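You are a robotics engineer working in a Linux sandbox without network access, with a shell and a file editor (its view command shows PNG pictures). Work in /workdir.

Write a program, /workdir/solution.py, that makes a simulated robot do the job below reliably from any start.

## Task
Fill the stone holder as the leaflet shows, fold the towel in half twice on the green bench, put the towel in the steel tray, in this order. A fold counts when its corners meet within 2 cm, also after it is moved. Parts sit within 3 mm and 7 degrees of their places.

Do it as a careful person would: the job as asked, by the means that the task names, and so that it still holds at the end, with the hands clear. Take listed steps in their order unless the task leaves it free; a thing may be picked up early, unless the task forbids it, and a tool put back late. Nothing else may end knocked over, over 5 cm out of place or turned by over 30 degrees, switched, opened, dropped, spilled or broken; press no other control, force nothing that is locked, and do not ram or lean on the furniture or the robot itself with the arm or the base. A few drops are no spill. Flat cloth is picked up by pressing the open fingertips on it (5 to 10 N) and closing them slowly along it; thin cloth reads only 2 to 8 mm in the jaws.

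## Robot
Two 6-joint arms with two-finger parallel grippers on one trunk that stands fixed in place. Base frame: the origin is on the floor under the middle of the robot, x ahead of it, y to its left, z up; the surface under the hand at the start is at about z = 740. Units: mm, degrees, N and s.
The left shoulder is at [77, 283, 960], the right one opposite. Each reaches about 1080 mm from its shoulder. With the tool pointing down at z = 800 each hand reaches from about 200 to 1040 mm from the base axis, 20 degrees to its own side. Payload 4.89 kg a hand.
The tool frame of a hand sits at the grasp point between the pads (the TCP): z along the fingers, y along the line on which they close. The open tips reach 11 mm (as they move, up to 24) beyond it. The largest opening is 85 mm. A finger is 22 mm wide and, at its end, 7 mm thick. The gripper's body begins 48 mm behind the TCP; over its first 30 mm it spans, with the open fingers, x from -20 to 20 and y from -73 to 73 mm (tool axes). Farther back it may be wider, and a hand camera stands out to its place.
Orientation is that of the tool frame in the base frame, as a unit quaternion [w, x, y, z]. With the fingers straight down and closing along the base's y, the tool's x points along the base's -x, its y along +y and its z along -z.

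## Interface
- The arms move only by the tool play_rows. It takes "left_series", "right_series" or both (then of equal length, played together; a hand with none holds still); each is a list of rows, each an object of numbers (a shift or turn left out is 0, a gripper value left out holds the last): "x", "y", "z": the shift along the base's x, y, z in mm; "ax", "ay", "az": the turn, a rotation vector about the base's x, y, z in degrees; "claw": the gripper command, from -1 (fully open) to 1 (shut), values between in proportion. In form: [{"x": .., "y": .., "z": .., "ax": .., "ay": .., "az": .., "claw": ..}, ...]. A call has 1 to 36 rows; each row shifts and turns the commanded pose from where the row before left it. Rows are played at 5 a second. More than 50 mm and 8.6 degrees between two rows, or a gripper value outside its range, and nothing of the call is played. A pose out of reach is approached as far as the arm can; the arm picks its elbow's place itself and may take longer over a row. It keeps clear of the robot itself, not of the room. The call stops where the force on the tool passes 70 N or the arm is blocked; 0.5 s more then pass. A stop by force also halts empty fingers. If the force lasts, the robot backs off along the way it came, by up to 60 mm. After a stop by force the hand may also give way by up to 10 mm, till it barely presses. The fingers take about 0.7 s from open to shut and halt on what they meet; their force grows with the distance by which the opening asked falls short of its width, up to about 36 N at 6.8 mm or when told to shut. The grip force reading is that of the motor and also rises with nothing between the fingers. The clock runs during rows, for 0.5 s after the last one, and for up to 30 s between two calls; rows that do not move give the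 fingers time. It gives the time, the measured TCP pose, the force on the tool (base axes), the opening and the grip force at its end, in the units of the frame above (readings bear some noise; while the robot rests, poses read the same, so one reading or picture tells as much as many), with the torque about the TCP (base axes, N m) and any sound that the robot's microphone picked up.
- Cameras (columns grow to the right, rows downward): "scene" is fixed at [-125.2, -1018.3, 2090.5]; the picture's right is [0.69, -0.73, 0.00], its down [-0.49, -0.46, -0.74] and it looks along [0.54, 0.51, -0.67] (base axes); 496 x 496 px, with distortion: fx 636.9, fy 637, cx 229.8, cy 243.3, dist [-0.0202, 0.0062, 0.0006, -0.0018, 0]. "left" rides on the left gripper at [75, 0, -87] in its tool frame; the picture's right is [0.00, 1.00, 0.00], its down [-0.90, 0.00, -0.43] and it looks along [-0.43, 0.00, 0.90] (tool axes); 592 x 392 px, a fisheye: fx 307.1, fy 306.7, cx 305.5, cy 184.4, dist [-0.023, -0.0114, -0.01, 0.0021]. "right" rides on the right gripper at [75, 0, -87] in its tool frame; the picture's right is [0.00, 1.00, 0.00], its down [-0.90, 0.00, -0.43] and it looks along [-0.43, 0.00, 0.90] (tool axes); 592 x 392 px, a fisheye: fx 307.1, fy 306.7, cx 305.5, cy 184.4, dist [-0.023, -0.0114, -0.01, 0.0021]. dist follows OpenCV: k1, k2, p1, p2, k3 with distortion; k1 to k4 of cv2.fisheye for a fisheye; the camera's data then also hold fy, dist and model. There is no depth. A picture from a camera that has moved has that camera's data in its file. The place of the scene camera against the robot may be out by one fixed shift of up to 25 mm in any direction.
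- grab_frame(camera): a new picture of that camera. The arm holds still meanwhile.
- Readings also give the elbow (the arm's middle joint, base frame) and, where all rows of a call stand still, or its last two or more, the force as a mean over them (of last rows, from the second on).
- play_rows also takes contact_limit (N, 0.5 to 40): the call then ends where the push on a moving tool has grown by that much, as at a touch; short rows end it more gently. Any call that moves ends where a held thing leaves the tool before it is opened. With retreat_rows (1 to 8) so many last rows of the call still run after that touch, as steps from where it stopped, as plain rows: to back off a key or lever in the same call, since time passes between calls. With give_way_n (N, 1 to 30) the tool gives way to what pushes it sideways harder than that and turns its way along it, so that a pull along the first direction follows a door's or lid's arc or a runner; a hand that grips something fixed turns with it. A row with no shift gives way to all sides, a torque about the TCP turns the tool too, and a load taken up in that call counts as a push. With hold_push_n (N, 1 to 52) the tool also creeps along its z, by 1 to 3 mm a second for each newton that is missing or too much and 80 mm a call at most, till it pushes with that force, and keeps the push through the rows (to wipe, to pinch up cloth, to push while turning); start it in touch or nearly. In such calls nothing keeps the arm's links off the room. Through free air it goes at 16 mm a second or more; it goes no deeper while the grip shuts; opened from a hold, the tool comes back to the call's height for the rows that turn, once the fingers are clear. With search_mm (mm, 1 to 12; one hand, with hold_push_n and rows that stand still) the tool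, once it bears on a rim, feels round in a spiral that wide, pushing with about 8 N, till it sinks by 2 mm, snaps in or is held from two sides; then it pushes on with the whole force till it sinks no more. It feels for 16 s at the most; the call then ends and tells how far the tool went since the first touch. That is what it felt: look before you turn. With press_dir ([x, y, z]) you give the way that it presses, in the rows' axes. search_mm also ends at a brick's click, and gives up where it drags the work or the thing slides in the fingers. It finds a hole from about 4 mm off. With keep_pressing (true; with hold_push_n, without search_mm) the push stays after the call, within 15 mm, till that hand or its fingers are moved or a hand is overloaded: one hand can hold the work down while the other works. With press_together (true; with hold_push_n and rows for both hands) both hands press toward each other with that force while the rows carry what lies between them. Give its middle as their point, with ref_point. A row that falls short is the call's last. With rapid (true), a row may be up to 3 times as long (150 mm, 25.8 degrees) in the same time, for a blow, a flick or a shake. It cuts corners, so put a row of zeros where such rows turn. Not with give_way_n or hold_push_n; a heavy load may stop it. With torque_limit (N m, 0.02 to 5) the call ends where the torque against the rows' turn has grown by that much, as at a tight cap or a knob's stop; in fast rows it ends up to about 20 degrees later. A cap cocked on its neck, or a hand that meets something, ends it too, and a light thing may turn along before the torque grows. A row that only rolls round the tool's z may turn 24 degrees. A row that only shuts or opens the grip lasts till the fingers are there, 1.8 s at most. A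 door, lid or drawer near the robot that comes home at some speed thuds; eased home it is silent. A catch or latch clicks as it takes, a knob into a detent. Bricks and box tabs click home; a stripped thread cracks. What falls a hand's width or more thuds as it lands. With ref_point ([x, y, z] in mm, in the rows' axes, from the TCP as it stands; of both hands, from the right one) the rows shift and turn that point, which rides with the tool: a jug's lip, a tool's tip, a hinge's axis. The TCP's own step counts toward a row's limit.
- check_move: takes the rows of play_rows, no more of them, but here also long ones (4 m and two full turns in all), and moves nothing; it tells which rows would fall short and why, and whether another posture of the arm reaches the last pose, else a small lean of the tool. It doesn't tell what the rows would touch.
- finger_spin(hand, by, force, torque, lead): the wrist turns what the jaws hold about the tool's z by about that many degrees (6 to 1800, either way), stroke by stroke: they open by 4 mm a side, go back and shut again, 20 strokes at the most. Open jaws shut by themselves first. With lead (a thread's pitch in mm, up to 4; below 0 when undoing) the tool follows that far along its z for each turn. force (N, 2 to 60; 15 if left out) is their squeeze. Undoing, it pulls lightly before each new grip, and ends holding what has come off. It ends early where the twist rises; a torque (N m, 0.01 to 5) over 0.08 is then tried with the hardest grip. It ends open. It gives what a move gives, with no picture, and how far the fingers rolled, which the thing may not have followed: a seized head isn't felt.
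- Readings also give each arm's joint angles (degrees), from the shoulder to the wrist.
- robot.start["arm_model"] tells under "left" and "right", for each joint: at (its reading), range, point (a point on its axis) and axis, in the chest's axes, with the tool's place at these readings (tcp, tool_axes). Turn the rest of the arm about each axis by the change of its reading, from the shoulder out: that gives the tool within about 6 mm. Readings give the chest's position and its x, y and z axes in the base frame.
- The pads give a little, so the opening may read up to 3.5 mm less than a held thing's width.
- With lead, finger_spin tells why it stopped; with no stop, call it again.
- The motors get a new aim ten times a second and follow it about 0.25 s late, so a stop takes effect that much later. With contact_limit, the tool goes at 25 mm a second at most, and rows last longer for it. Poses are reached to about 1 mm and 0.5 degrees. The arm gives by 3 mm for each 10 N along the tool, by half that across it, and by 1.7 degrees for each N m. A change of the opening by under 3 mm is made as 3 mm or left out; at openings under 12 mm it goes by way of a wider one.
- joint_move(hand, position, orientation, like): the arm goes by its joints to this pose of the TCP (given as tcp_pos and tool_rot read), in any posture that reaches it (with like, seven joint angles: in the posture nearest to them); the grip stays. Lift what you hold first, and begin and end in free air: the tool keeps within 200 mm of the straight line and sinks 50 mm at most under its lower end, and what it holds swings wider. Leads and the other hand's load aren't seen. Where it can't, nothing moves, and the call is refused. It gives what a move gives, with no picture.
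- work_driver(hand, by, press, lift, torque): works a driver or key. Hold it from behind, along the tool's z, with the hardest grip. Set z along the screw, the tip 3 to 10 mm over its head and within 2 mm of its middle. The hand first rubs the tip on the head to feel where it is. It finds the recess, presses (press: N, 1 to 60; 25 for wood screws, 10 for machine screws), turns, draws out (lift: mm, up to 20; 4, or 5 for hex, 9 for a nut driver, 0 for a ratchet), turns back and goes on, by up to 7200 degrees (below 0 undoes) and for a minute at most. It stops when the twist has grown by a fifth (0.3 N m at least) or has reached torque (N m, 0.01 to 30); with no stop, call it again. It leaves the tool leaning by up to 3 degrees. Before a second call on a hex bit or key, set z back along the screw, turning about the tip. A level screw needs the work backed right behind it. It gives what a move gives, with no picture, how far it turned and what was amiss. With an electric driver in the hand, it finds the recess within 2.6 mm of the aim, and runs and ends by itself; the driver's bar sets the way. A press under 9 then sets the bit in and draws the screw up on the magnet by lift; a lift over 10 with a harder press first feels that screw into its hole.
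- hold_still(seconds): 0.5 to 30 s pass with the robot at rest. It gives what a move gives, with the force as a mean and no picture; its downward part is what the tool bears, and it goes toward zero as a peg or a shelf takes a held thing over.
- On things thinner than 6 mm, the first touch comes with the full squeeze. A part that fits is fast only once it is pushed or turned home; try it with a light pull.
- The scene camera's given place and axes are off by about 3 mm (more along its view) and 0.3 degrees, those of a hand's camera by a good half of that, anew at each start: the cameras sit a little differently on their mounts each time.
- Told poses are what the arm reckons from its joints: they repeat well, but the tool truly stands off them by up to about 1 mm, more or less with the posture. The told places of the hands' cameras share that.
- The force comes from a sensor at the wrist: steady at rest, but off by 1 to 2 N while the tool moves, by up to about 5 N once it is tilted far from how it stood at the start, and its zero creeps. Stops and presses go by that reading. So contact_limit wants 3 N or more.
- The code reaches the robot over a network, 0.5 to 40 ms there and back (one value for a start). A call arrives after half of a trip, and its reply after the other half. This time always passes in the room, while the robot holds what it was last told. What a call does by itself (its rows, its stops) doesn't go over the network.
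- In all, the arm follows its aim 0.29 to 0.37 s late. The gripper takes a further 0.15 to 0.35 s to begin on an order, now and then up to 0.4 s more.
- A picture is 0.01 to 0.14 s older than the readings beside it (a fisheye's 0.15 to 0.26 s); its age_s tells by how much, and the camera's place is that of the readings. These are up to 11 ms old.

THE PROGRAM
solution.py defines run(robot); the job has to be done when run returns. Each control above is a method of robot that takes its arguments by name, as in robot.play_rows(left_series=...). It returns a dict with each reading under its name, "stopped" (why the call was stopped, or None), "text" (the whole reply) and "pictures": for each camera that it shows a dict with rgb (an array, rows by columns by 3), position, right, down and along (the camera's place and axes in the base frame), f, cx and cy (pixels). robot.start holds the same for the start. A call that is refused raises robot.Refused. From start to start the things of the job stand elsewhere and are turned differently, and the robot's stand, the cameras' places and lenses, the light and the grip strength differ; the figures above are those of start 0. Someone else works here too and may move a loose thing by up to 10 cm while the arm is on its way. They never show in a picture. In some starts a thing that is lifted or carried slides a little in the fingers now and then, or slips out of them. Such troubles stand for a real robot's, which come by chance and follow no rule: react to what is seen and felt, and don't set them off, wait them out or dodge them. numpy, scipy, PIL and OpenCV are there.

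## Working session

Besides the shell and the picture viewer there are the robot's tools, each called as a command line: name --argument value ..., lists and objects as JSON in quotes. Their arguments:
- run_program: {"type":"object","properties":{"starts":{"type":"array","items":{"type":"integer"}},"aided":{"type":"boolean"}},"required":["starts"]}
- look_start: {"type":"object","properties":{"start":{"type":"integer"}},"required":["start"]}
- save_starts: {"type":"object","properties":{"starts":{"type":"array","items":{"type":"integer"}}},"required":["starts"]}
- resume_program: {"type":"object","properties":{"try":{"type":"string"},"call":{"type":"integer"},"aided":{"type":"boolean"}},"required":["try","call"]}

Start 0 reads:
time: 0.0
left_tcp_pos: [657.4, 359.6, 1021.3]
left_tool_rot: [-0.001, 0.0, 1.0, 0.0]
left_contact_force: [0.0, 0.0, 0.0]
left_moment: [0.0, 0.0, 0.0]
left_width: 85.2
left_grip_force: 0.1
left_joint angles: [-7.1, 14.8, 0.0, 91.1, 105.8, 90.0, -7.1]
left_elbow: [169.2, 427.1, 1371.1]
right_tcp_pos: [625.2, -201.0, 1070.4]
right_tool_rot: [0.0, 0.0, 1.0, 0.0]
right_contact_force: [0.0, 0.0, 0.0]
right_moment: [0.0, 0.0, 0.0]
right_width: 85.2
right_grip_force: 0.0
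right_joint angles: [8.4, 14.2, 0.0, 84.6, 98.7, 90.0, 8.5]
right_elbow: [162.0, -397.9, 1372.1]
chest position: [0.0, -0.1, 960.0]
chest axes: [[1.0, 0.0, 0.0], [0.0, 1.0, 0.0], [0.0, 0.0, 1.0]]
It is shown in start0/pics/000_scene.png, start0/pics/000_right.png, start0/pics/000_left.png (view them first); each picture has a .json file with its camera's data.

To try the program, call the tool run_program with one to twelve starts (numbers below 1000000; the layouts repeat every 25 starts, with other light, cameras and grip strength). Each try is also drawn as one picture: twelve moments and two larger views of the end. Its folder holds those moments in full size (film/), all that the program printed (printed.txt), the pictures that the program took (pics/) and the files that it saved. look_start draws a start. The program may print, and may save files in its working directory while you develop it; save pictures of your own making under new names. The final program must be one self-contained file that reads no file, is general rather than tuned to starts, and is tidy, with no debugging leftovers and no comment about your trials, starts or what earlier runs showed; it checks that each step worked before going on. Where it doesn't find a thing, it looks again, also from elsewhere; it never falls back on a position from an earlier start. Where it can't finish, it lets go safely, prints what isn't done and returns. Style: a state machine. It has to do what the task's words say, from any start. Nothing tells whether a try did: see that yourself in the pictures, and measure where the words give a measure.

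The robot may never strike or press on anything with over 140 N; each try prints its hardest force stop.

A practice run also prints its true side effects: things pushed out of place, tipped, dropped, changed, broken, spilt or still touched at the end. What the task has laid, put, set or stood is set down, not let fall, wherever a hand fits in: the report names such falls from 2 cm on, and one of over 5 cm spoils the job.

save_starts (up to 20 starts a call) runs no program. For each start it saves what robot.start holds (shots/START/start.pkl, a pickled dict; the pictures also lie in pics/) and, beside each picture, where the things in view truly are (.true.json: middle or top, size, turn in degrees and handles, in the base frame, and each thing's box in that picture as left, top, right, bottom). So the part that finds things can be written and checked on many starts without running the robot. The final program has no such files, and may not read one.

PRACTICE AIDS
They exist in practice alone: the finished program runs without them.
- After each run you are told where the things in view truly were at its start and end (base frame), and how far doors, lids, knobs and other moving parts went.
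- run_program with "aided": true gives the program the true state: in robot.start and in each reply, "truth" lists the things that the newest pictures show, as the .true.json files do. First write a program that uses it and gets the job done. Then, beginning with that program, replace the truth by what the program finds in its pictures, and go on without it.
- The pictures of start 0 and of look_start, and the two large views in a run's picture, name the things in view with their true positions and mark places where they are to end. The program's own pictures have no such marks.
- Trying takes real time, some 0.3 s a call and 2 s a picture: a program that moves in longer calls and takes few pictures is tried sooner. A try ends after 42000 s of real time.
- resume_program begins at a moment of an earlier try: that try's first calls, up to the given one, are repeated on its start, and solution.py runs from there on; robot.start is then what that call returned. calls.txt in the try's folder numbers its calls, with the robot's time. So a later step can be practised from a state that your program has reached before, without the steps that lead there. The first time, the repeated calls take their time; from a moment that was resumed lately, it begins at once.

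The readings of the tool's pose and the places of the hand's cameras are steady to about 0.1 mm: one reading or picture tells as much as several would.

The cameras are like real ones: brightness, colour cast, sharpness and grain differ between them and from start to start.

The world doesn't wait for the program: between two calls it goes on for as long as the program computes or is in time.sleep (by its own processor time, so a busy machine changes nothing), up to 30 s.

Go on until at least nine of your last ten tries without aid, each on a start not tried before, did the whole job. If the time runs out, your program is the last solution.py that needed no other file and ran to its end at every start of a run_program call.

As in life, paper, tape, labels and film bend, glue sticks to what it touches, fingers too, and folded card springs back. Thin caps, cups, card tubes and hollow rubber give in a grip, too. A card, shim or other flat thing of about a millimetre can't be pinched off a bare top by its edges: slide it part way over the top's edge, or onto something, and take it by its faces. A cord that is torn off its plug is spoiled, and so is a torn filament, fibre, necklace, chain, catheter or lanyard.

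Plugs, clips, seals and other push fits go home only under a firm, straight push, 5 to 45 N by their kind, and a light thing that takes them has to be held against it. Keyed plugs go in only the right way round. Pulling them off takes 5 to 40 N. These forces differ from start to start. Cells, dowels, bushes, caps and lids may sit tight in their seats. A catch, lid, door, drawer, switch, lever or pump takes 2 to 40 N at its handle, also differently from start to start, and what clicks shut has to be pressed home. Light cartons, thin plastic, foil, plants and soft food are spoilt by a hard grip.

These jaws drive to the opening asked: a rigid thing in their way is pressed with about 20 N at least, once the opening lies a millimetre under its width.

```bash
cd /workdir; ls -laR . | head -50; cat start0/pics/*.json; nproc; free -g; python3 -c "import cv2, scipy, numpy, sys; print(cv2.__version__, scipy.__version__, numpy.__version__, sys.version)"
```

```text
.:
total 16
drwxr-xr-x  4 agent agent 4096 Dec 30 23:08 .
drwxr-xr-x 22 root  root  4096 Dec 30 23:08 ..
drwxr-xr-x  2 agent agent 4096 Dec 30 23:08 pics
drwxr-xr-x  3 agent agent 4096 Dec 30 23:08 start0

./pics:
total 8
drwxr-xr-x 2 agent agent 4096 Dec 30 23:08 .
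drwxr-xr-x 4 agent agent 4096 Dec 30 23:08 ..

./start0:
total 12
drwxr-xr-x 3 agent agent 4096 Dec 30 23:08 .
drwxr-xr-x 4 agent agent 4096 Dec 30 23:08 ..
drwxr-xr-x 2 agent agent 4096 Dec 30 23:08 pics

./start0/pics:
total 1092
drwxr-xr-x 2 agent agent   4096 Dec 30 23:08 .
drwxr-xr-x 3 agent agent   4096 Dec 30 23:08 ..
-rw-r--r-- 1 agent agent    270 Jan  1  1970 000_left.json
-rw-r--r-- 1 agent agent 321542 Jan  1  1970 000_left.png
-rw-r--r-- 1 agent agent    268 Jan  1  1970 000_right.json
-rw-r--r-- 1 agent agent 358894 Jan  1  1970 000_right.png
-rw-r--r-- 1 agent agent    278 Jan  1  1970 000_scene.json
-rw-r--r-- 1 agent agent 410379 Jan  1  1970 000_scene.png
{"position": [583.8, 359.0, 1108.8], "right": [0.0012, 1.0, -0.0007], "down": [0.9036, -0.0008, 0.4283], "along": [0.4283, -0.0011, -0.9036], "f": 307.1, "cx": 305.5, "cy": 184.4, "fy": 306.7, "dist": [-0.023, -0.0114, -0.01, 0.0021], "model": "fisheye", "age_s": 0.195}{"position": [550.8, -201.4, 1157.5], "right": [0.0015, 1.0, -0.001], "down": [0.903, -0.0009, 0.4296], "along": [0.4296, -0.0016, -0.903], "f": 307.1, "cx": 305.5, "cy": 184.4, "fy": 306.7, "dist": [-0.023, -0.0114, -0.01, 0.0021], "model": "fisheye", "age_s": 0.186}{"position": [-125.2, -1018.3, 2090.5], "right": [0.6864, -0.7272, 0.0], "down": [-0.4883, -0.4609, -0.7411], "along": [0.5389, 0.5087, -0.6714], "f": 636.9, "cx": 229.8, "cy": 243.3, "fy": 637.0, "dist": [-0.0202, 0.0062, 0.0006, -0.0018, 0], "model": "radial", "age_s": 0.082}2
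               total        used        free      shared  buff/cache   available
Mem:               3           0           3           0           0           3
Swap:              0           0           0
4.12.0 1.16.1 2.3.5 3.13.15 (main, Aug  5 2026, 12:25:43) [GCC 15.3.0]
```

View /workdir/start0/pics/000_scene.png

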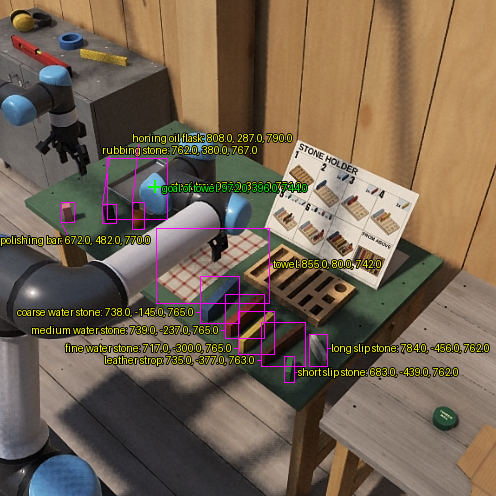

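View /workdir/start0/pics/000_right.png

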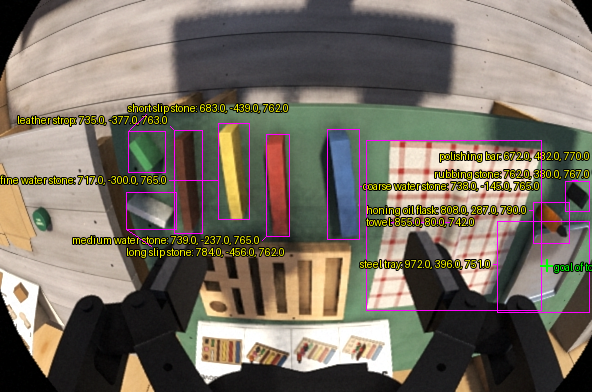

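View /workdir/start0/pics/000_left.png

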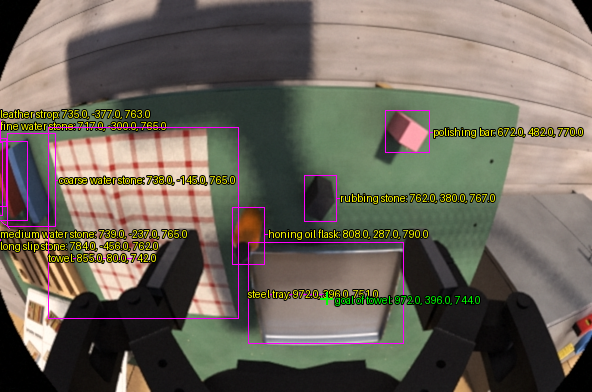

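save_starts --starts '[0,1,2,3,4,5,6,7,8,9,10,11,12,13,14,15,16,17,18,19]'

```text
shots/0: start.pkl, pics/000_scene.true.json, pics/000_right.true.json, pics/000_left.true.json
shots/1: start.pkl, pics/000_scene.true.json, pics/000_right.true.json, pics/000_left.true.json
shots/2: start.pkl, pics/000_scene.true.json, pics/000_right.true.json, pics/000_left.true.json
shots/3: start.pkl, pics/000_scene.true.json, pics/000_right.true.json, pics/000_left.true.json
shots/4: start.pkl, pics/000_scene.true.json, pics/000_right.true.json, pics/000_left.true.json
shots/5: start.pkl, pics/000_scene.true.json, pics/000_right.true.json, pics/000_left.true.json
shots/6: start.pkl, pics/000_scene.true.json, pics/000_right.true.json, pics/000_left.true.json
shots/7: start.pkl, pics/000_scene.true.json, pics/000_right.true.json, pics/000_left.true.json
shots/8: start.pkl, pics/000_scene.true.json, pics/000_right.true.json, pics/000_left.true.json
shots/9: start.pkl, pics/000_scene.true.json, pics/000_right.true.json, pics/000_left.true.json
shots/10: start.pkl, pics/000_scene.true.json, pics/000_right.true.json, pics/000_left.true.json
shots/11: start.pkl, pics/000_scene.true.json, pics/000_right.true.json, pics/000_left.true.json
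shots/12: start.pkl, pics/000_scene.true.json, pics/000_right.true.json, pics/000_left.true.json
shots/13: start.pkl, pics/000_scene.true.json, pics/000_right.true.json, pics/000_left.true.json
shots/14: start.pkl, pics/000_scene.true.json, pics/000_right.true.json, pics/000_left.true.json
shots/15: start.pkl, pics/000_scene.true.json, pics/000_right.true.json, pics/000_left.true.json
shots/16: start.pkl, pics/000_scene.true.json, pics/000_right.true.json, pics/000_left.true.json
shots/17: start.pkl, pics/000_scene.true.json, pics/000_right.true.json, pics/000_left.true.json
shots/18: start.pkl, pics/000_scene.true.json, pics/000_right.true.json, pics/000_left.true.json
shots/19: start.pkl, pics/000_scene.true.json, pics/000_right.true.json, pics/000_left.true.json
```

```bash
cd /workdir; ls -la shots/0 shots/0/pics; python3 -c "
import pickle, json
s=pickle.load(open('shots/0/start.pkl','rb'))
for k,v in s.items():
    if k=='pictures':
        for c,p in v.items():
            print(c,{a:(b if a!='rgb' else (b.shape,b.dtype)) for a,b in p.items()})
    else: print(repr(k),repr(v))
"; cat shots/0/pics/000_scene.true.json; echo; cat shots/0/pics/000_right.true.json
```

```text
shots/0:
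total 2100
drwxr-xr-x  3 agent agent    4096 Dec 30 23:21 .
drwxr-xr-x 22 agent agent    4096 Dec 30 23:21 ..
drwxr-xr-x  2 agent agent    4096 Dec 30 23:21 pics
-rw-r--r--  1 agent agent 2135361 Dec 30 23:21 start.pkl

shots/0/pics:
total 1088
drwxr-xr-x 2 agent agent   4096 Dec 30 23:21 .
drwxr-xr-x 3 agent agent   4096 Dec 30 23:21 ..
-rw-r--r-- 1 agent agent    270 Jan  1  1970 000_left.json
-rw-r--r-- 1 agent agent 315375 Jan  1  1970 000_left.png
-rw-r--r-- 1 agent agent   2163 Jan  1  1970 000_left.true.json
-rw-r--r-- 1 agent agent    268 Jan  1  1970 000_right.json
-rw-r--r-- 1 agent agent 353984 Jan  1  1970 000_right.png
-rw-r--r-- 1 agent agent   2202 Jan  1  1970 000_right.true.json
-rw-r--r-- 1 agent agent    278 Jan  1  1970 000_scene.json
-rw-r--r-- 1 agent agent 409521 Jan  1  1970 000_scene.png
-rw-r--r-- 1 agent agent   2200 Jan  1  1970 000_scene.true.json
'stopped' None
'text' 'time: 0.0\nleft_tcp_pos: [657.4, 359.6, 1021.3]\nleft_tool_rot: [-0.001, 0.0, 1.0, 0.0]\nleft_contact_force: [0.0, 0.0, 0.0]\nleft_moment: [0.0, 0.0, 0.0]\nleft_width: 85.2\nleft_grip_force: 0.1\nleft_joint angles: [-7.1, 14.8, 0.0, 91.1, 105.8, 90.0, -7.1]\nleft_elbow: [169.2, 427.1, 1371.1]\nright_tcp_pos: [625.2, -201.0, 1070.4]\nright_tool_rot: [0.0, 0.0, 1.0, 0.0]\nright_contact_force: [0.0, 0.0, 0.0]\nright_moment: [0.0, 0.0, 0.0]\nright_width: 85.2\nright_grip_force: 0.0\nright_joint angles: [8.4, 14.2, 0.0, 84.6, 98.7, 90.0, 8.5]\nright_elbow: [162.0, -397.9, 1372.1]\nchest position: [0.0, -0.1, 960.0]\nchest axes: [[1.0, 0.0, 0.0], [0.0, 1.0, 0.0], [0.0, 0.0, 1.0]]'
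'time' 0.0
'left_tcp_pos' [657.4, 359.6, 1021.3]
'left_tool_rot' [-0.001, 0.0, 1.0, 0.0]
'left_contact_force' [0.0, 0.0, 0.0]
'left_moment' [0.0, 0.0, 0.0]
'left_width' 85.2
'left_grip_force' 0.1
'left_joint angles' [-7.1, 14.8, 0.0, 91.1, 105.8, 90.0, -7.1]
'left_elbow' [169.2, 427.1, 1371.1]
'right_tcp_pos' [625.2, -201.0, 1070.4]
'right_tool_rot' [0.0, 0.0, 1.0, 0.0]
'right_contact_force' [0.0, 0.0, 0.0]
'right_moment' [0.0, 0.0, 0.0]
'right_width' 85.2
'right_grip_force' 0.0
'right_joint angles' [8.4, 14.2, 0.0, 84.6, 98.7, 90.0, 8.5]
'right_elbow' [162.0, -397.9, 1372.1]
'chest position' [0.0, -0.1, 960.0]
'chest axes' [[1.0, 0.0, 0.0], [0.0, 1.0, 0.0], [0.0, 0.0, 1.0]]
scene {'position': array([ -125.2, -1018.3,  2090.5]), 'right': array([ 0.6864, -0.7272,  0.    ]), 'down': array([-0.4883, -0.4609, -0.7411]), 'along': array([ 0.5389,  0.5087, -0.6714]), 'f': 636.9, 'cx': 229.8, 'cy': 243.3, 'fy': 637.0, 'dist': array([-0.0202,  0.0062,  0.0006, -0.0018,  0.    ]), 'model': 'radial', 'age_s': 0.082, 'rgb': ((496, 496, 3), dtype('uint8'))}
right {'position': array([ 550.8, -201.4, 1157.5]), 'right': array([ 0.0015,  1.    , -0.001 ]), 'down': array([ 9.030e-01, -9.000e-04,  4.296e-01]), 'along': array([ 0.4296, -0.0016, -0.903 ]), 'f': 307.1, 'cx': 305.5, 'cy': 184.4, 'fy': 306.7, 'dist': array([-0.023 , -0.0114, -0.01  ,  0.0021]), 'model': 'fisheye', 'age_s': 0.186, 'rgb': ((392, 592, 3), dtype('uint8'))}
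left {'position': array([ 583.8,  359. , 1108.8]), 'right': array([ 1.2e-03,  1.0e+00, -7.0e-04]), 'down': array([ 9.036e-01, -8.000e-04,  4.283e-01]), 'along': array([ 0.4283, -0.0011, -0.9036]), 'f': 307.1, 'cx': 305.5, 'cy': 184.4, 'fy': 306.7, 'dist': array([-0.023 , -0.0114, -0.01  ,  0.0021]), 'model': 'fisheye', 'age_s': 0.195, 'rgb': ((392, 592, 3), dtype('uint8'))}
'arm_model' {'left': {'at': [-7.13, 14.8, 0.0, 91.09, 105.82, 90.01, -7.14], 'range': [[-170.0, 170.0], [-95.0, 112.0], [0.0, 0.0], [2.0, 164.0], [-66.0, 273.0], [-170.0, 170.0], [-175.0, 175.0]], 'point': [[60.0, 420.0, 0.0], [77.1, 283.1, 0.0], [77.1, 283.1, 0.0], [168.6, 426.5, 410.9], [542.7, 473.3, 303.6], [558.5, 347.3, 303.6], [657.6, 359.7, 203.5]], 'axis': [[0.0, 0.0, -1.0], [-0.124, 0.9923, 0.0], [0.0, 0.0, 0.0], [-0.124, 0.9923, 0.0], [0.124, -0.9923, 0.0], [0.9923, 0.124, -0.0012], [0.0012, 0.0, 1.0]], 'slides': [False, False, False, False, False, False, False], 'tcp': [657.4, 359.7, 61.4], 'tool_axes': [[-1.0, 0.0002, 0.0012], [0.0002, 1.0, 0.0], [-0.0012, 0.0, -1.0]]}, 'right': {'at': [8.42, 14.17, 0.0, 84.58, 98.73, 90.01, 8.46], 'range': [[-170.0, 170.0], [-95.0, 112.0], [0.0, 0.0], [2.0, 164.0], [-66.0, 273.0], [-170.0, 170.0], [-175.0, 175.0]], 'point': [[60.0, -420.0, 0.0], [39.8, -283.5, 0.0], [39.8, -283.5, 0.0], [161.9, -397.8, 412.1], [545.2, -341.1, 352.5], [526.6, -215.5, 352.5], [625.4, -200.8, 252.4]], 'axis': [[0.0, 0.0, 1.0], [-0.1465, 0.9892, 0.0], [0.0, 0.0, 0.0], [-0.1465, 0.9892, 0.0], [0.1465, -0.9892, 0.0], [-0.9892, -0.1465, 0.0004], [-0.0003, -0.0002, -1.0]], 'slides': [False, False, False, False, False, False, False], 'tcp': [625.4, -200.9, 110.4], 'tool_axes': [[-1.0, 0.0007, 0.0003], [0.0007, 1.0, -0.0002], [-0.0003, -0.0002, -1.0]]}}
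{"time_s": 0.0, "things": [{"name": "coarse water stone", "centre": [738.0, -145.0, 765.0], "size": [26.0, 150.0, 50.0], "yaw": -81.0, "tilt": 0, "foot_top_z": [740.0, 790.0], "box": [200, 276, 239, 323]}, {"name": "medium water stone", "centre": [739.0, -237.0, 765.0], "size": [22.0, 140.0, 50.0], "yaw": -88.0, "tilt": 0, "foot_top_z": [740.0, 790.0], "box": [225, 294, 264, 338]}, {"name": "fine water stone", "centre": [717.0, -300.0, 765.0], "size": [18.0, 130.0, 50.0], "yaw": -88.0, "tilt": 0, "foot_top_z": [740.0, 790.0], "box": [238, 311, 274, 354]}, {"name": "leather strop", "centre": [735.0, -377.0, 763.0], "size": [15.0, 150.0, 46.0], "yaw": -94.0, "tilt": 0, "foot_top_z": [740.0, 786.0], "box": [261, 322, 305, 366]}, {"name": "long slip stone", "centre": [784.0, -456.0, 762.0], "size": [14.0, 75.0, 44.0], "yaw": -27.0, "tilt": 0, "foot_top_z": [740.0, 784.0], "box": [309, 334, 327, 366]}, {"name": "short slip stone", "centre": [683.0, -439.0, 762.0], "size": [16.0, 50.0, 44.0], "yaw": 120.0, "tilt": 0, "foot_top_z": [740.0, 784.0], "box": [284, 356, 294, 382]}, {"name": "rubbing stone", "centre": [762.0, 380.0, 767.0], "size": [24.0, 34.0, 55.0], "yaw": 61.0, "tilt": 0, "foot_top_z": [740.0, 795.0], "box": [102, 204, 116, 223]}, {"name": "polishing bar", "centre": [672.0, 482.0, 770.0], "size": [28.0, 26.0, 60.0], "yaw": -26.0, "tilt": 0, "foot_top_z": [740.0, 800.0], "box": [61, 202, 74, 222]}, {"name": "honing oil flask", "centre": [808.0, 287.0, 790.0], "size": [34.0, 34.0, 100.0], "yaw": -75.0, "tilt": 0, "foot_top_z": [740.0, 840.0], "box": [132, 202, 144, 229]}, {"name": "towel", "centre": [855.0, 80.0, 742.0], "corners": [[678.0, 236.0, 741.0], [678.0, -76.0, 741.0], [1033.0, -75.0, 741.0], [1033.0, 236.0, 742.0]], "top_z": 759.0, "own_corners": [[678.0,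 236.0, 741.0], [678.0, -76.0, 741.0], [1033.0, -75.0, 741.0], [1033.0, 236.0, 742.0]], "lies_open": 0.96, "box": [156, 228, 269, 303]}, {"name": "cloth tray", "top": [972.0, 396.0, 744.0], "size": [229.0, 229.0], "yaw": -90.0}, {"name": "steel tray", "centre": [972.0, 396.0, 751.0], "size": [235.0, 235.0, 22.0], "yaw": -90.0, "tilt": 0, "foot_top_z": [740.0, 762.0], "box": [107, 158, 167, 219]}]}
{"time_s": 0.0, "things": [{"name": "coarse water stone", "centre": [738.0, -145.0, 765.0], "size": [26.0, 150.0, 50.0], "yaw": -81.0, "tilt": 0, "foot_top_z": [740.0, 790.0], "box": [327, 129, 359, 239]}, {"name": "medium water stone", "centre": [739.0, -237.0, 765.0], "size": [22.0, 140.0, 50.0], "yaw": -88.0, "tilt": 0, "foot_top_z": [740.0, 790.0], "box": [266, 134, 289, 236]}, {"name": "fine water stone", "centre": [717.0, -300.0, 765.0], "size": [18.0, 130.0, 50.0], "yaw": -88.0, "tilt": 0, "foot_top_z": [740.0, 790.0], "box": [218, 123, 249, 219]}, {"name": "leather strop", "centre": [735.0, -377.0, 763.0], "size": [15.0, 150.0, 46.0], "yaw": -94.0, "tilt": 0, "foot_top_z": [740.0, 786.0], "box": [174, 130, 202, 233]}, {"name": "long slip stone", "centre": [784.0, -456.0, 762.0], "size": [14.0, 75.0, 44.0], "yaw": -27.0, "tilt": 0, "foot_top_z": [740.0, 784.0], "box": [126, 192, 176, 229]}, {"name": "short slip stone", "centre": [683.0, -439.0, 762.0], "size": [16.0, 50.0, 44.0], "yaw": 120.0, "tilt": 0, "foot_top_z": [740.0, 784.0], "box": [128, 131, 165, 172]}, {"name": "rubbing stone", "centre": [762.0, 380.0, 767.0], "size": [24.0, 34.0, 55.0], "yaw": 61.0, "tilt": 0, "foot_top_z": [740.0, 795.0], "box": [565, 181, 589, 211]}, {"name": "polishing bar", "centre": [672.0, 482.0, 770.0], "size": [28.0, 26.0, 60.0], "yaw": -26.0, "tilt": 0, "foot_top_z": [740.0, 800.0],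 "box": [596, 146, 618, 172]}, {"name": "honing oil flask", "centre": [808.0, 287.0, 790.0], "size": [34.0, 34.0, 100.0], "yaw": -75.0, "tilt": 0, "foot_top_z": [740.0, 840.0], "box": [533, 202, 569, 243]}, {"name": "towel", "centre": [855.0, 80.0, 742.0], "corners": [[678.0, 236.0, 741.0], [678.0, -76.0, 741.0], [1033.0, -75.0, 741.0], [1033.0, 236.0, 742.0]], "top_z": 759.0, "own_corners": [[678.0, 236.0, 741.0], [678.0, -76.0, 741.0], [1033.0, -75.0, 741.0], [1033.0, 236.0, 742.0]], "lies_open": 0.96, "box": [366, 140, 541, 310]}, {"name": "cloth tray", "top": [972.0, 396.0, 744.0], "size": [229.0, 229.0], "yaw": -90.0}, {"name": "steel tray", "centre": [972.0, 396.0, 751.0], "size": [235.0, 235.0, 22.0], "yaw": -90.0, "tilt": 0, "foot_top_z": [740.0, 762.0], "box": [497, 221, 589, 312]}]}
```

save_starts --starts '[20,21,22,23,24,25,26,27,28,29,30,31,32,33,34,35,36,37,38,39]'

```text
shots/20: start.pkl, pics/000_scene.true.json, pics/000_right.true.json, pics/000_left.true.json
shots/21: start.pkl, pics/000_scene.true.json, pics/000_right.true.json, pics/000_left.true.json
shots/22: start.pkl, pics/000_scene.true.json, pics/000_right.true.json, pics/000_left.true.json
shots/23: start.pkl, pics/000_scene.true.json, pics/000_right.true.json, pics/000_left.true.json
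shots/24: start.pkl, pics/000_scene.true.json, pics/000_right.true.json, pics/000_left.true.json
shots/25: start.pkl, pics/000_scene.true.json, pics/000_right.true.json, pics/000_left.true.json
shots/26: start.pkl, pics/000_scene.true.json, pics/000_right.true.json, pics/000_left.true.json
shots/27: start.pkl, pics/000_scene.true.json, pics/000_right.true.json, pics/000_left.true.json
shots/28: start.pkl, pics/000_scene.true.json, pics/000_right.true.json, pics/000_left.true.json
shots/29: start.pkl, pics/000_scene.true.json, pics/000_right.true.json, pics/000_left.true.json
shots/30: start.pkl, pics/000_scene.true.json, pics/000_right.true.json, pics/000_left.true.json
shots/31: start.pkl, pics/000_scene.true.json, pics/000_right.true.json, pics/000_left.true.json
shots/32: start.pkl, pics/000_scene.true.json, pics/000_right.true.json, pics/000_left.true.json
shots/33: start.pkl, pics/000_scene.true.json, pics/000_right.true.json, pics/000_left.true.json
shots/34: start.pkl, pics/000_scene.true.json, pics/000_right.true.json, pics/000_left.true.json
shots/35: start.pkl, pics/000_scene.true.json, pics/000_right.true.json, pics/000_left.true.json
shots/36: start.pkl, pics/000_scene.true.json, pics/000_right.true.json, pics/000_left.true.json
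shots/37: start.pkl, pics/000_scene.true.json, pics/000_right.true.json, pics/000_left.true.json
shots/38: start.pkl, pics/000_scene.true.json, pics/000_right.true.json, pics/000_left.true.json
shots/39: start.pkl, pics/000_scene.true.json, pics/000_right.true.json, pics/000_left.true.json
```

```bash
cd /workdir; mkdir -p tmp; cat > tmp/sheet.py <<'E'
import cv2, numpy as np, sys
def sheet(files, cols, out, scale=1.0):
    ims=[cv2.imread(f) if isinstance(f,str) else f for f in files]
    ims=[cv2.resize(i,None,fx=scale,fy=scale,interpolation=cv2.INTER_AREA if scale<1 else cv2.INTER_CUBIC) for i in ims]
    h=max(i.shape[0] for i in ims); w=max(i.shape[1] for i in ims)
    rows=(len(ims)+cols-1)//cols
    S=np.zeros((rows*h,cols*w,3),np.uint8)
    for k,i in enumerate(ims):
        S[(k//cols)*h:(k//cols)*h+i.shape[0],(k%cols)*w:(k%cols)*w+i.shape[1]]=i
    cv2.imwrite(out,S)
if __name__=='__main__':
    sheet(sys.argv[4:],int(sys.argv[2]),sys.argv[1],float(sys.argv[3]))
E
python3 tmp/sheet.py tmp/s1.png 4 1 $(for i in 0 1 2 3 4 5 6 7 8 9 10 11; do echo shots/$i/pics/000_scene.png; done)
python3 tmp/sheet.py tmp/s2.png 4 1 $(for i in 12 13 14 15 16 17 18 19 20 21 22 23; do echo shots/$i/pics/000_scene.png; done)
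python3 -c "
import json,pickle
for i in range(26):
    th={}
    for c in ['scene','left','right']:
        for t in json.load(open(f'shots/{i}/pics/000_{c}.true.json'))['things']: th[t['name']]=t
    s=pickle.load(open(f'shots/{i}/start.pkl','rb'))
    print('==',i,s['left_tcp_pos'],s['right_tcp_pos'],s['chest position'],s['pictures']['scene']['position'],s['pictures']['scene']['rgb'].shape,s['pictures']['left']['rgb'].shape,s['pictures']['left']['f'])
    if i in (1,2,3,25):
      for n,t in th.items():
        print('  ',n,t.get('centre',t.get('top')),t.get('size'),t.get('yaw'),t.get('corners',''),t.get('top_z',''))
"
```

```text
== 0 [657.4, 359.6, 1021.3] [625.2, -201.0, 1070.4] [0.0, -0.1, 960.0] [ -125.2 -1018.3  2090.5] (496, 496, 3) (392, 592, 3) 307.1
== 1 [683.9, 419.4, 1041.0] [619.9, -191.7, 1074.8] [0.0, -0.1, 960.1] [  82.5 -796.7 1936.3] (496, 496, 3) (392, 592, 3) 307.1
   coarse water stone [699.0, -141.0, 765.0] [26.0, 150.0, 50.0] 71.0  
   medium water stone [661.0, -208.0, 765.0] [22.0, 140.0, 50.0] -88.0  
   fine water stone [740.0, -306.0, 765.0] [18.0, 130.0, 50.0] 17.0  
   leather strop [617.0, -401.0, 763.0] [15.0, 150.0, 46.0] 17.0  
   long slip stone [680.0, -445.0, 762.0] [14.0, 75.0, 44.0] -5.0  
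   short slip stone [845.0, -464.0, 762.0] [16.0, 50.0, 44.0] 24.0  
   rubbing stone [778.0, 635.0, 767.0] [24.0, 34.0, 55.0] 69.0  
   polishing bar [684.0, 283.0, 770.0] [28.0, 26.0, 60.0] -54.0  
   honing oil flask [613.0, 435.0, 790.0] [34.0, 34.0, 100.0] 148.0  
   towel [805.0, 80.0, 742.0] None None [[628.0, 236.0, 741.0], [628.0, -76.0, 741.0], [983.0, -75.0, 741.0], [983.0, 236.0, 742.0]] 759.0
   green bench [935.0, 80.0, 740.0] [1180.0, 690.0] -90.0  
   cloth tray [902.0, 448.0, 744.0] [229.0, 229.0] -78.0  
   steel tray [902.0, 448.0, 751.0] [235.0, 235.0, 22.0] -78.0  
== 2 [611.4, 190.8, 1031.1] [582.0, -290.4, 1083.3] [-0.1, -0.1, 960.0] [ 9.0000e-01 -1.2688e+03  2.0758e+03] (496, 496, 3) (392, 592, 3) 307.1
   coarse water stone [680.0, -268.0, 765.0] [26.0, 150.0, 50.0] -68.0  
   medium water stone [714.0, -161.0, 765.0] [22.0, 140.0, 50.0] -82.0  
   fine water stone [757.0, -530.0, 765.0] [18.0, 130.0, 50.0] 80.0  
   leather strop [710.0, -374.0, 763.0] [15.0, 150.0, 46.0] 80.0  
   long slip stone [744.0, -470.0, 762.0] [14.0, 75.0, 44.0] 88.0  
   short slip stone [659.0, -465.0, 762.0] [16.0, 50.0, 44.0] 55.0  
   rubbing stone [697.0, 347.0, 767.0] [24.0, 34.0, 55.0] 175.0  
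   polishing bar [688.0, 529.0, 770.0] [28.0, 26.0, 60.0] 87.0  
   honing oil flask [641.0, 316.0, 790.0] [34.0, 34.0, 100.0] -51.0  
   towel [805.0, 30.0, 742.0] None None [[628.0, 186.0, 741.0], [628.0, -126.0, 741.0], [983.0, -125.0, 741.0], [983.0, 186.0, 742.0]] 759.0
   green bench [935.0, 30.0, 740.0] [1180.0, 690.0] -90.0  
   cloth tray [869.0, 341.0, 744.0] [229.0, 229.0] -81.0  
   steel tray [869.0, 341.0, 751.0] [235.0, 235.0, 22.0] -81.0  
== 3 [602.7, 249.7, 1010.4] [560.0, -239.1, 1004.2] [-0.0, 0.1, 959.9] [  36.2 -872.6 1827.2] (496, 496, 3) (392, 592, 3) 307.1
   coarse water stone [711.0, -235.0, 765.0] [26.0, 150.0, 50.0] -86.0  
   medium water stone [721.0, -298.0, 765.0] [22.0, 140.0, 50.0] -88.0  
   fine water stone [722.0, -398.0, 765.0] [18.0, 130.0, 50.0] -108.0  
   leather strop [604.0, -446.0, 763.0] [15.0, 150.0, 46.0] -12.0  
   long slip stone [659.0, -162.0, 762.0] [14.0, 75.0, 44.0] 61.0  
   short slip stone [664.0, -475.0, 762.0] [16.0, 50.0, 44.0] 8.0  
   rubbing stone [624.0, 239.0, 767.0] [24.0, 34.0, 55.0] -179.0  
   polishing bar [672.0, 301.0, 770.0] [28.0, 26.0, 60.0] 42.0  
   honing oil flask [695.0, 488.0, 790.0] [34.0, 34.0, 100.0] 5.0  
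   towel [805.0, 30.0, 742.0] None None [[628.0, 186.0, 741.0], [628.0, -126.0, 741.0], [983.0, -125.0, 741.0], [983.0, 186.0, 742.0]] 759.0
   cloth tray [913.0, 381.0, 744.0] [229.0, 229.0] -69.0  
   steel tray [913.0, 381.0, 751.0] [235.0, 235.0, 22.0] -69.0  
== 4 [632.3, 240.5, 1070.1] [610.3, -335.2, 988.2] [-0.1, -0.1, 960.1] [ -37.6 -950.1 1743.6] (496, 496, 3) (392, 592, 3) 307.1
== 5 [667.7, 327.1, 1083.3] [545.7, -127.3, 1093.2] [-0.0, -0.1, 960.1] [ 462.2 -467.3 1868.5] (496, 496, 3) (392, 592, 3) 307.1
== 6 [605.3, 347.1, 1056.6] [547.9, -117.0, 1015.3] [-0.0, -0.0, 959.9] [ 564.3 -795.9 1536.2] (496, 496, 3) (392, 592, 3) 307.1
== 7 [618.8, 237.7, 988.4] [521.8, -206.1, 1036.1] [-0.1, -0.0, 959.9] [ 333.9 -760.7 2091.2] (496, 496, 3) (392, 592, 3) 307.1
== 8 [527.7, 189.0, 1071.0] [598.1, -342.9, 1085.1] [-0.1, -0.1, 960.0] [ 476.2  557.2 1860.7] (496, 496, 3) (392, 592, 3) 307.1
== 9 [628.7, 304.0, 1074.4] [621.5, -259.5, 1073.2] [0.0, 0.1, 960.1] [ 459.8  202.2 1986.6] (496, 496, 3) (392, 592, 3) 307.1
== 10 [528.5, 310.5, 1028.9] [602.2, -169.0, 1025.3] [-0.0, 0.1, 960.1] [ 459.9 -508.4 1832.4] (496, 496, 3) (392, 592, 3) 307.1
== 11 [588.0, 194.8, 1010.6] [635.7, -340.5, 1087.4] [-0.0, 0.0, 960.0] [  62.7 -950.7 1807.4] (496, 496, 3) (392, 592, 3) 307.1
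== 12 [566.9, 270.6, 1061.2] [673.4, -330.3, 1067.2] [-0.1, 0.1, 959.9] [ 173.5  759.1 2094.7] (496, 496, 3) (392, 592, 3) 307.1
== 13 [594.0, 266.9, 997.4] [699.9, -339.9, 1052.1] [0.1, 0.0, 960.1] [ 389.3  531.8 1842.2] (496, 496, 3) (392, 592, 3) 307.1
== 14 [531.4, 292.9, 988.2] [543.0, -138.8, 1032.3] [0.0, -0.1, 960.0] [ 477.1 -539.  1802.1] (496, 496, 3) (392, 592, 3) 307.1
== 15 [645.4, 169.1, 1063.1] [616.5, -292.7, 1010.2] [-0.1, 0.2, 959.9] [ 477.5 -678.  1830.7] (496, 496, 3) (392, 592, 3) 307.1
== 16 [664.1, 249.3, 1065.6] [524.2, -197.5, 1062.4] [0.1, -0.1, 960.0] [ 480.6 -693.2 1731. ] (496, 496, 3) (392, 592, 3) 307.1
== 17 [626.5, 224.2, 1061.7] [588.5, -272.9, 1004.3] [-0.0, 0.1, 959.9] [ 649.4 -920.7 1527.6] (496, 496, 3) (392, 592, 3) 307.1
== 18 [697.2, 271.5, 1033.5] [654.7, -400.5, 1068.0] [-0.0, 0.1, 960.0] [ -158.7 -1202.   2061.9] (496, 496, 3) (392, 592, 3) 307.1
== 19 [588.5, 163.9, 1004.5] [655.1, -383.8, 987.1] [-0.1, -0.1, 960.0] [ 161.8 1181.5 2255.6] (496, 496, 3) (392, 592, 3) 307.1
== 20 [524.5, 197.8, 1091.7] [677.0, -294.7, 1002.5] [0.1, 0.1, 960.0] [   37.3 -1326.1  2030.3] (496, 496, 3) (392, 592, 3) 307.1
== 21 [676.7, 242.3, 1016.9] [554.6, -277.5, 1056.2] [-0.1, -0.2, 960.0] [-263.2 -940.1 2088. ] (496, 496, 3) (392, 592, 3) 307.1
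== 22 [668.3, 273.2, 1067.5] [507.1, -239.5, 1076.4] [0.1, 0.1, 960.0] [ 513.2 -792.1 1773.7] (496, 496, 3) (392, 592, 3) 307.1
== 23 [626.4, 411.1, 1058.9] [541.0, -146.9, 1081.7] [0.0, -0.1, 960.1] [ 399.4 -787.  2028.3] (496, 496, 3) (392, 592, 3) 307.1
== 24 [662.5, 296.0, 987.2] [621.7, -289.5, 1001.0] [-0.1, -0.1, 960.0] [ 544.   658.2 1848.6] (496, 496, 3) (392, 592, 3) 307.1
== 25 [590.3, 286.5, 1092.8] [518.8, -212.7, 1071.6] [-0.1, -0.0, 960.1] [ 515.4 -841.5 1523. ] (496, 496, 3) (392, 592, 3) 307.1
   coarse water stone [738.0, -145.0, 765.0] [26.0, 150.0, 50.0] -81.0  
   medium water stone [739.0, -237.0, 765.0] [22.0, 140.0, 50.0] -88.0  
   fine water stone [717.0, -300.0, 765.0] [18.0, 130.0, 50.0] -88.0  
   leather strop [735.0, -377.0, 763.0] [15.0, 150.0, 46.0] -94.0  
   long slip stone [784.0, -456.0, 762.0] [14.0, 75.0, 44.0] -27.0  
   short slip stone [683.0, -439.0, 762.0] [16.0, 50.0, 44.0] 120.0  
   rubbing stone [762.0, 380.0, 767.0] [24.0, 34.0, 55.0] 61.0  
   polishing bar [672.0, 482.0, 770.0] [28.0, 26.0, 60.0] -26.0  
   honing oil flask [808.0, 287.0, 790.0] [34.0, 34.0, 100.0] -75.0  
   towel [855.0, 80.0, 742.0] None None [[678.0, 236.0, 741.0], [678.0, -76.0, 741.0], [1033.0, -75.0, 741.0], [1033.0, 236.0, 742.0]] 759.0
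   green bench [985.0, 80.0, 740.0] [1180.0, 690.0] -90.0  
   cloth tray [972.0, 396.0, 744.0] [229.0, 229.0] -90.0  
```

View /workdir/tmp/s1.png

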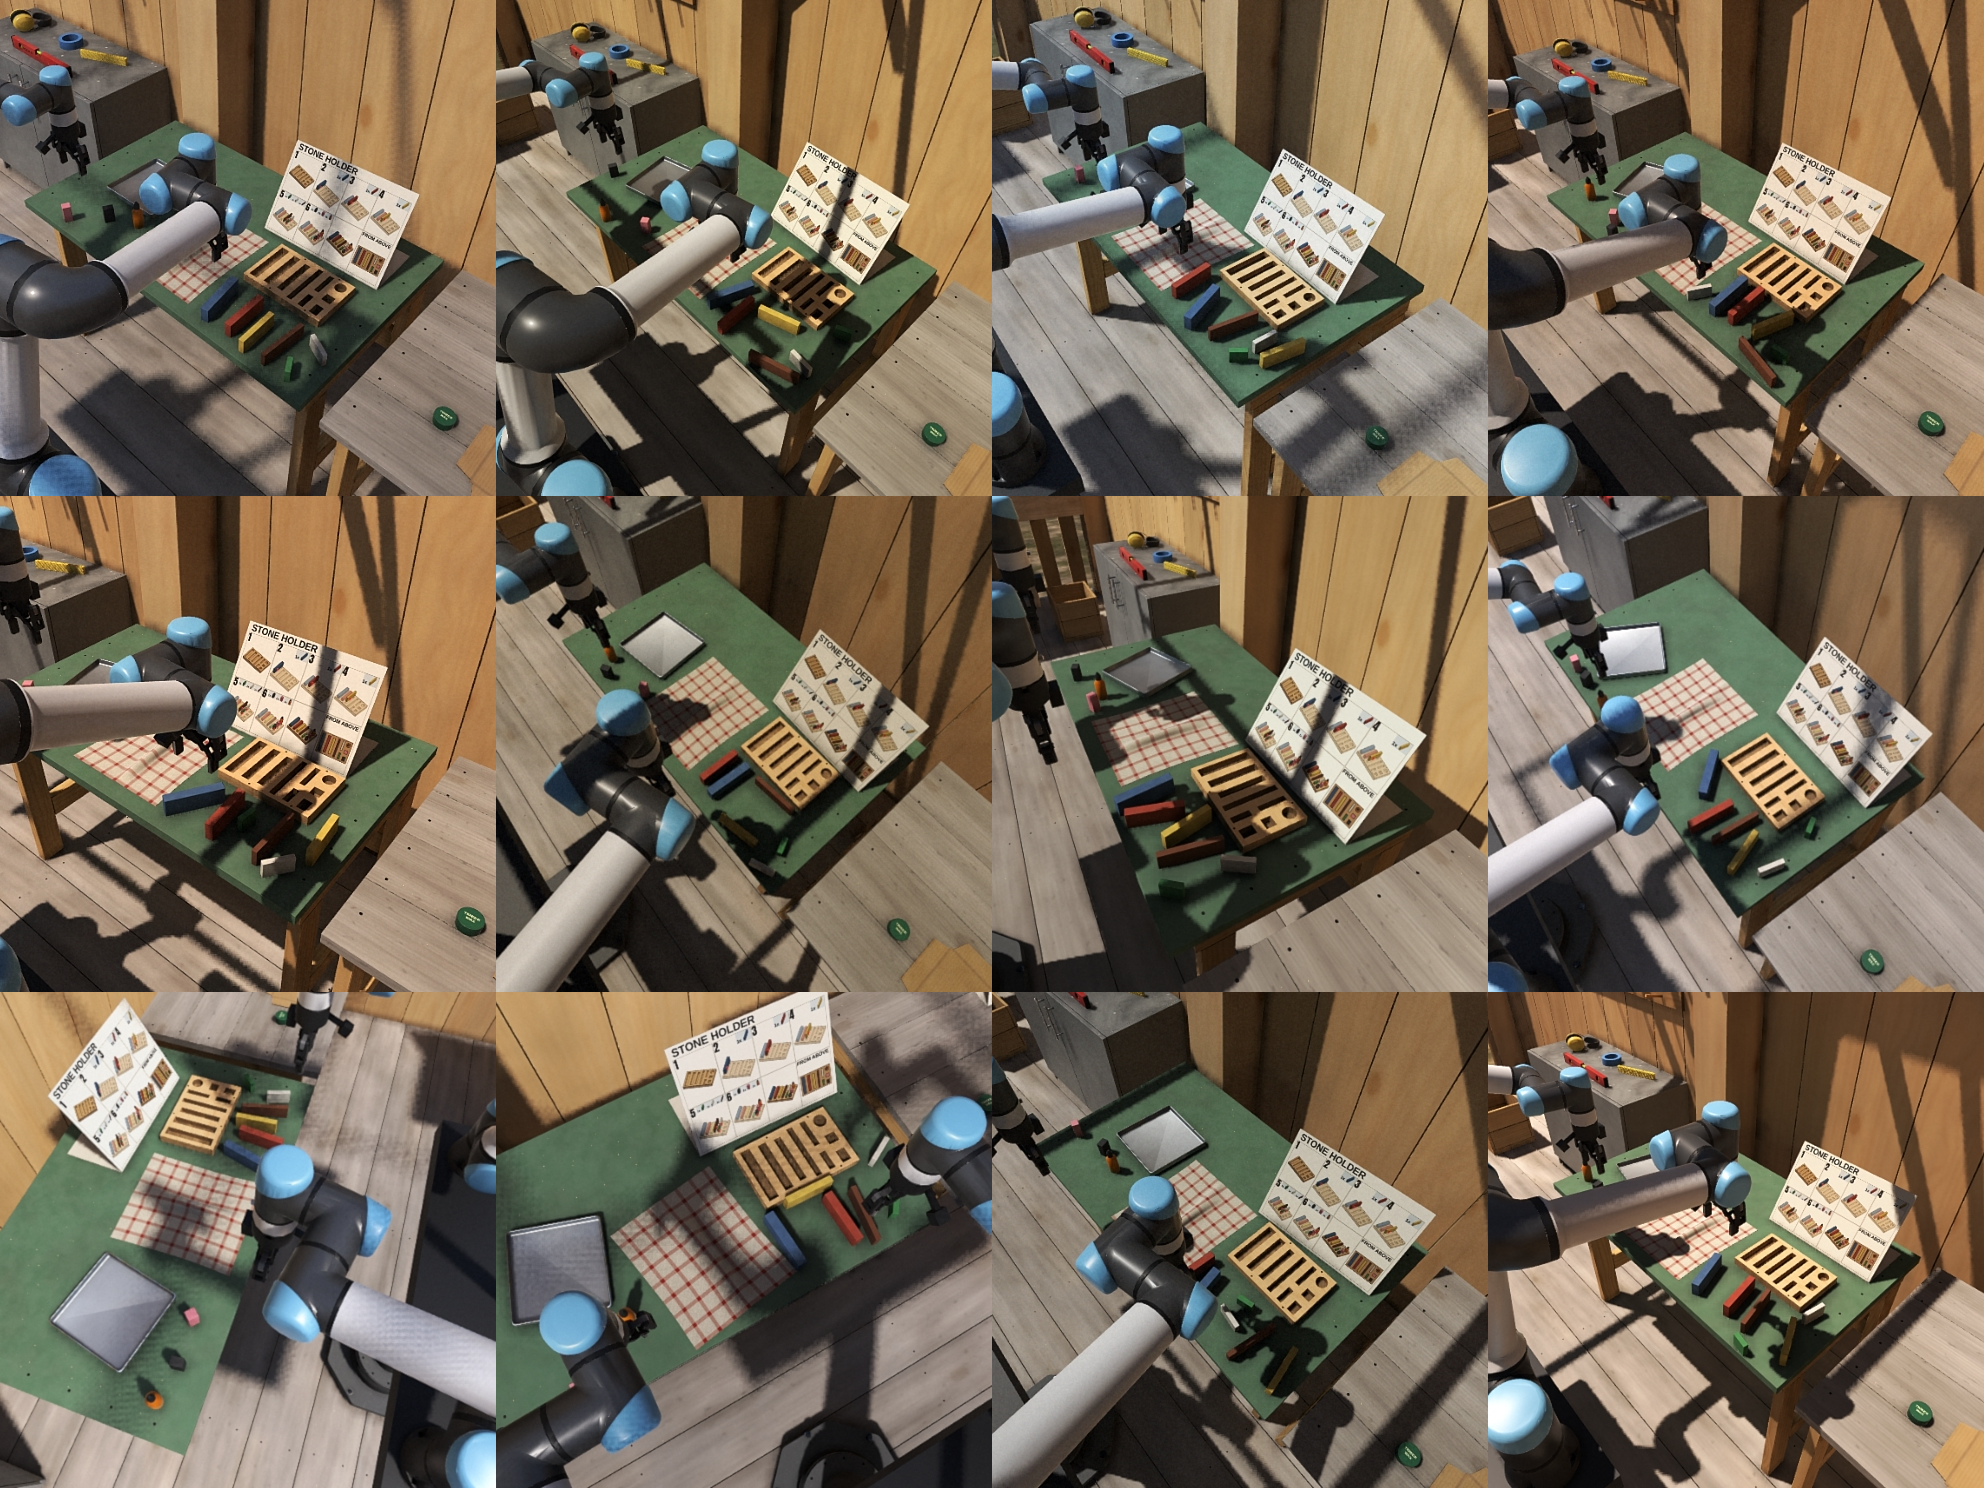

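```bash
cd /workdir; python3 tmp/sheet.py tmp/s3.png 3 1 $(for i in 0 1 2 3 4 5 6 7 8 9 10 11; do echo shots/$i/pics/000_right.png; done)
python3 -c "
import json,pickle
names=set()
for i in range(25):
    th={}
    for k in (i,i+25):
      for c in ['scene','left','right']:
        try:
          for t in json.load(open(f'shots/{k}/pics/000_{c}.true.json'))['things']: th[t['name']]=t
        except Exception: pass
    names|=set(th)
    s=''
    for n in ['coarse water stone','medium water stone','fine water stone','leather strop','long slip stone','short slip stone','rubbing stone','polishing bar','honing oil flask','steel tray','towel','green bench']:
        t=th.get(n)
        s+=(' %4d,%4d,%4d|'%(t['centre'][0],t['centre'][1],t.get('yaw',0)) if t else '               |')
    print('%2d'%i,s)
print(names)
"
```

```text
Traceback (most recent call last):
  File "<string>", line 15, in <module>
    s+=(' %4d,%4d,%4d|'%(t['centre'][0],t['centre'][1],t.get('yaw',0)) if t else '               |')
                         ~^^^^^^^^^^
KeyError: 'centre'
```

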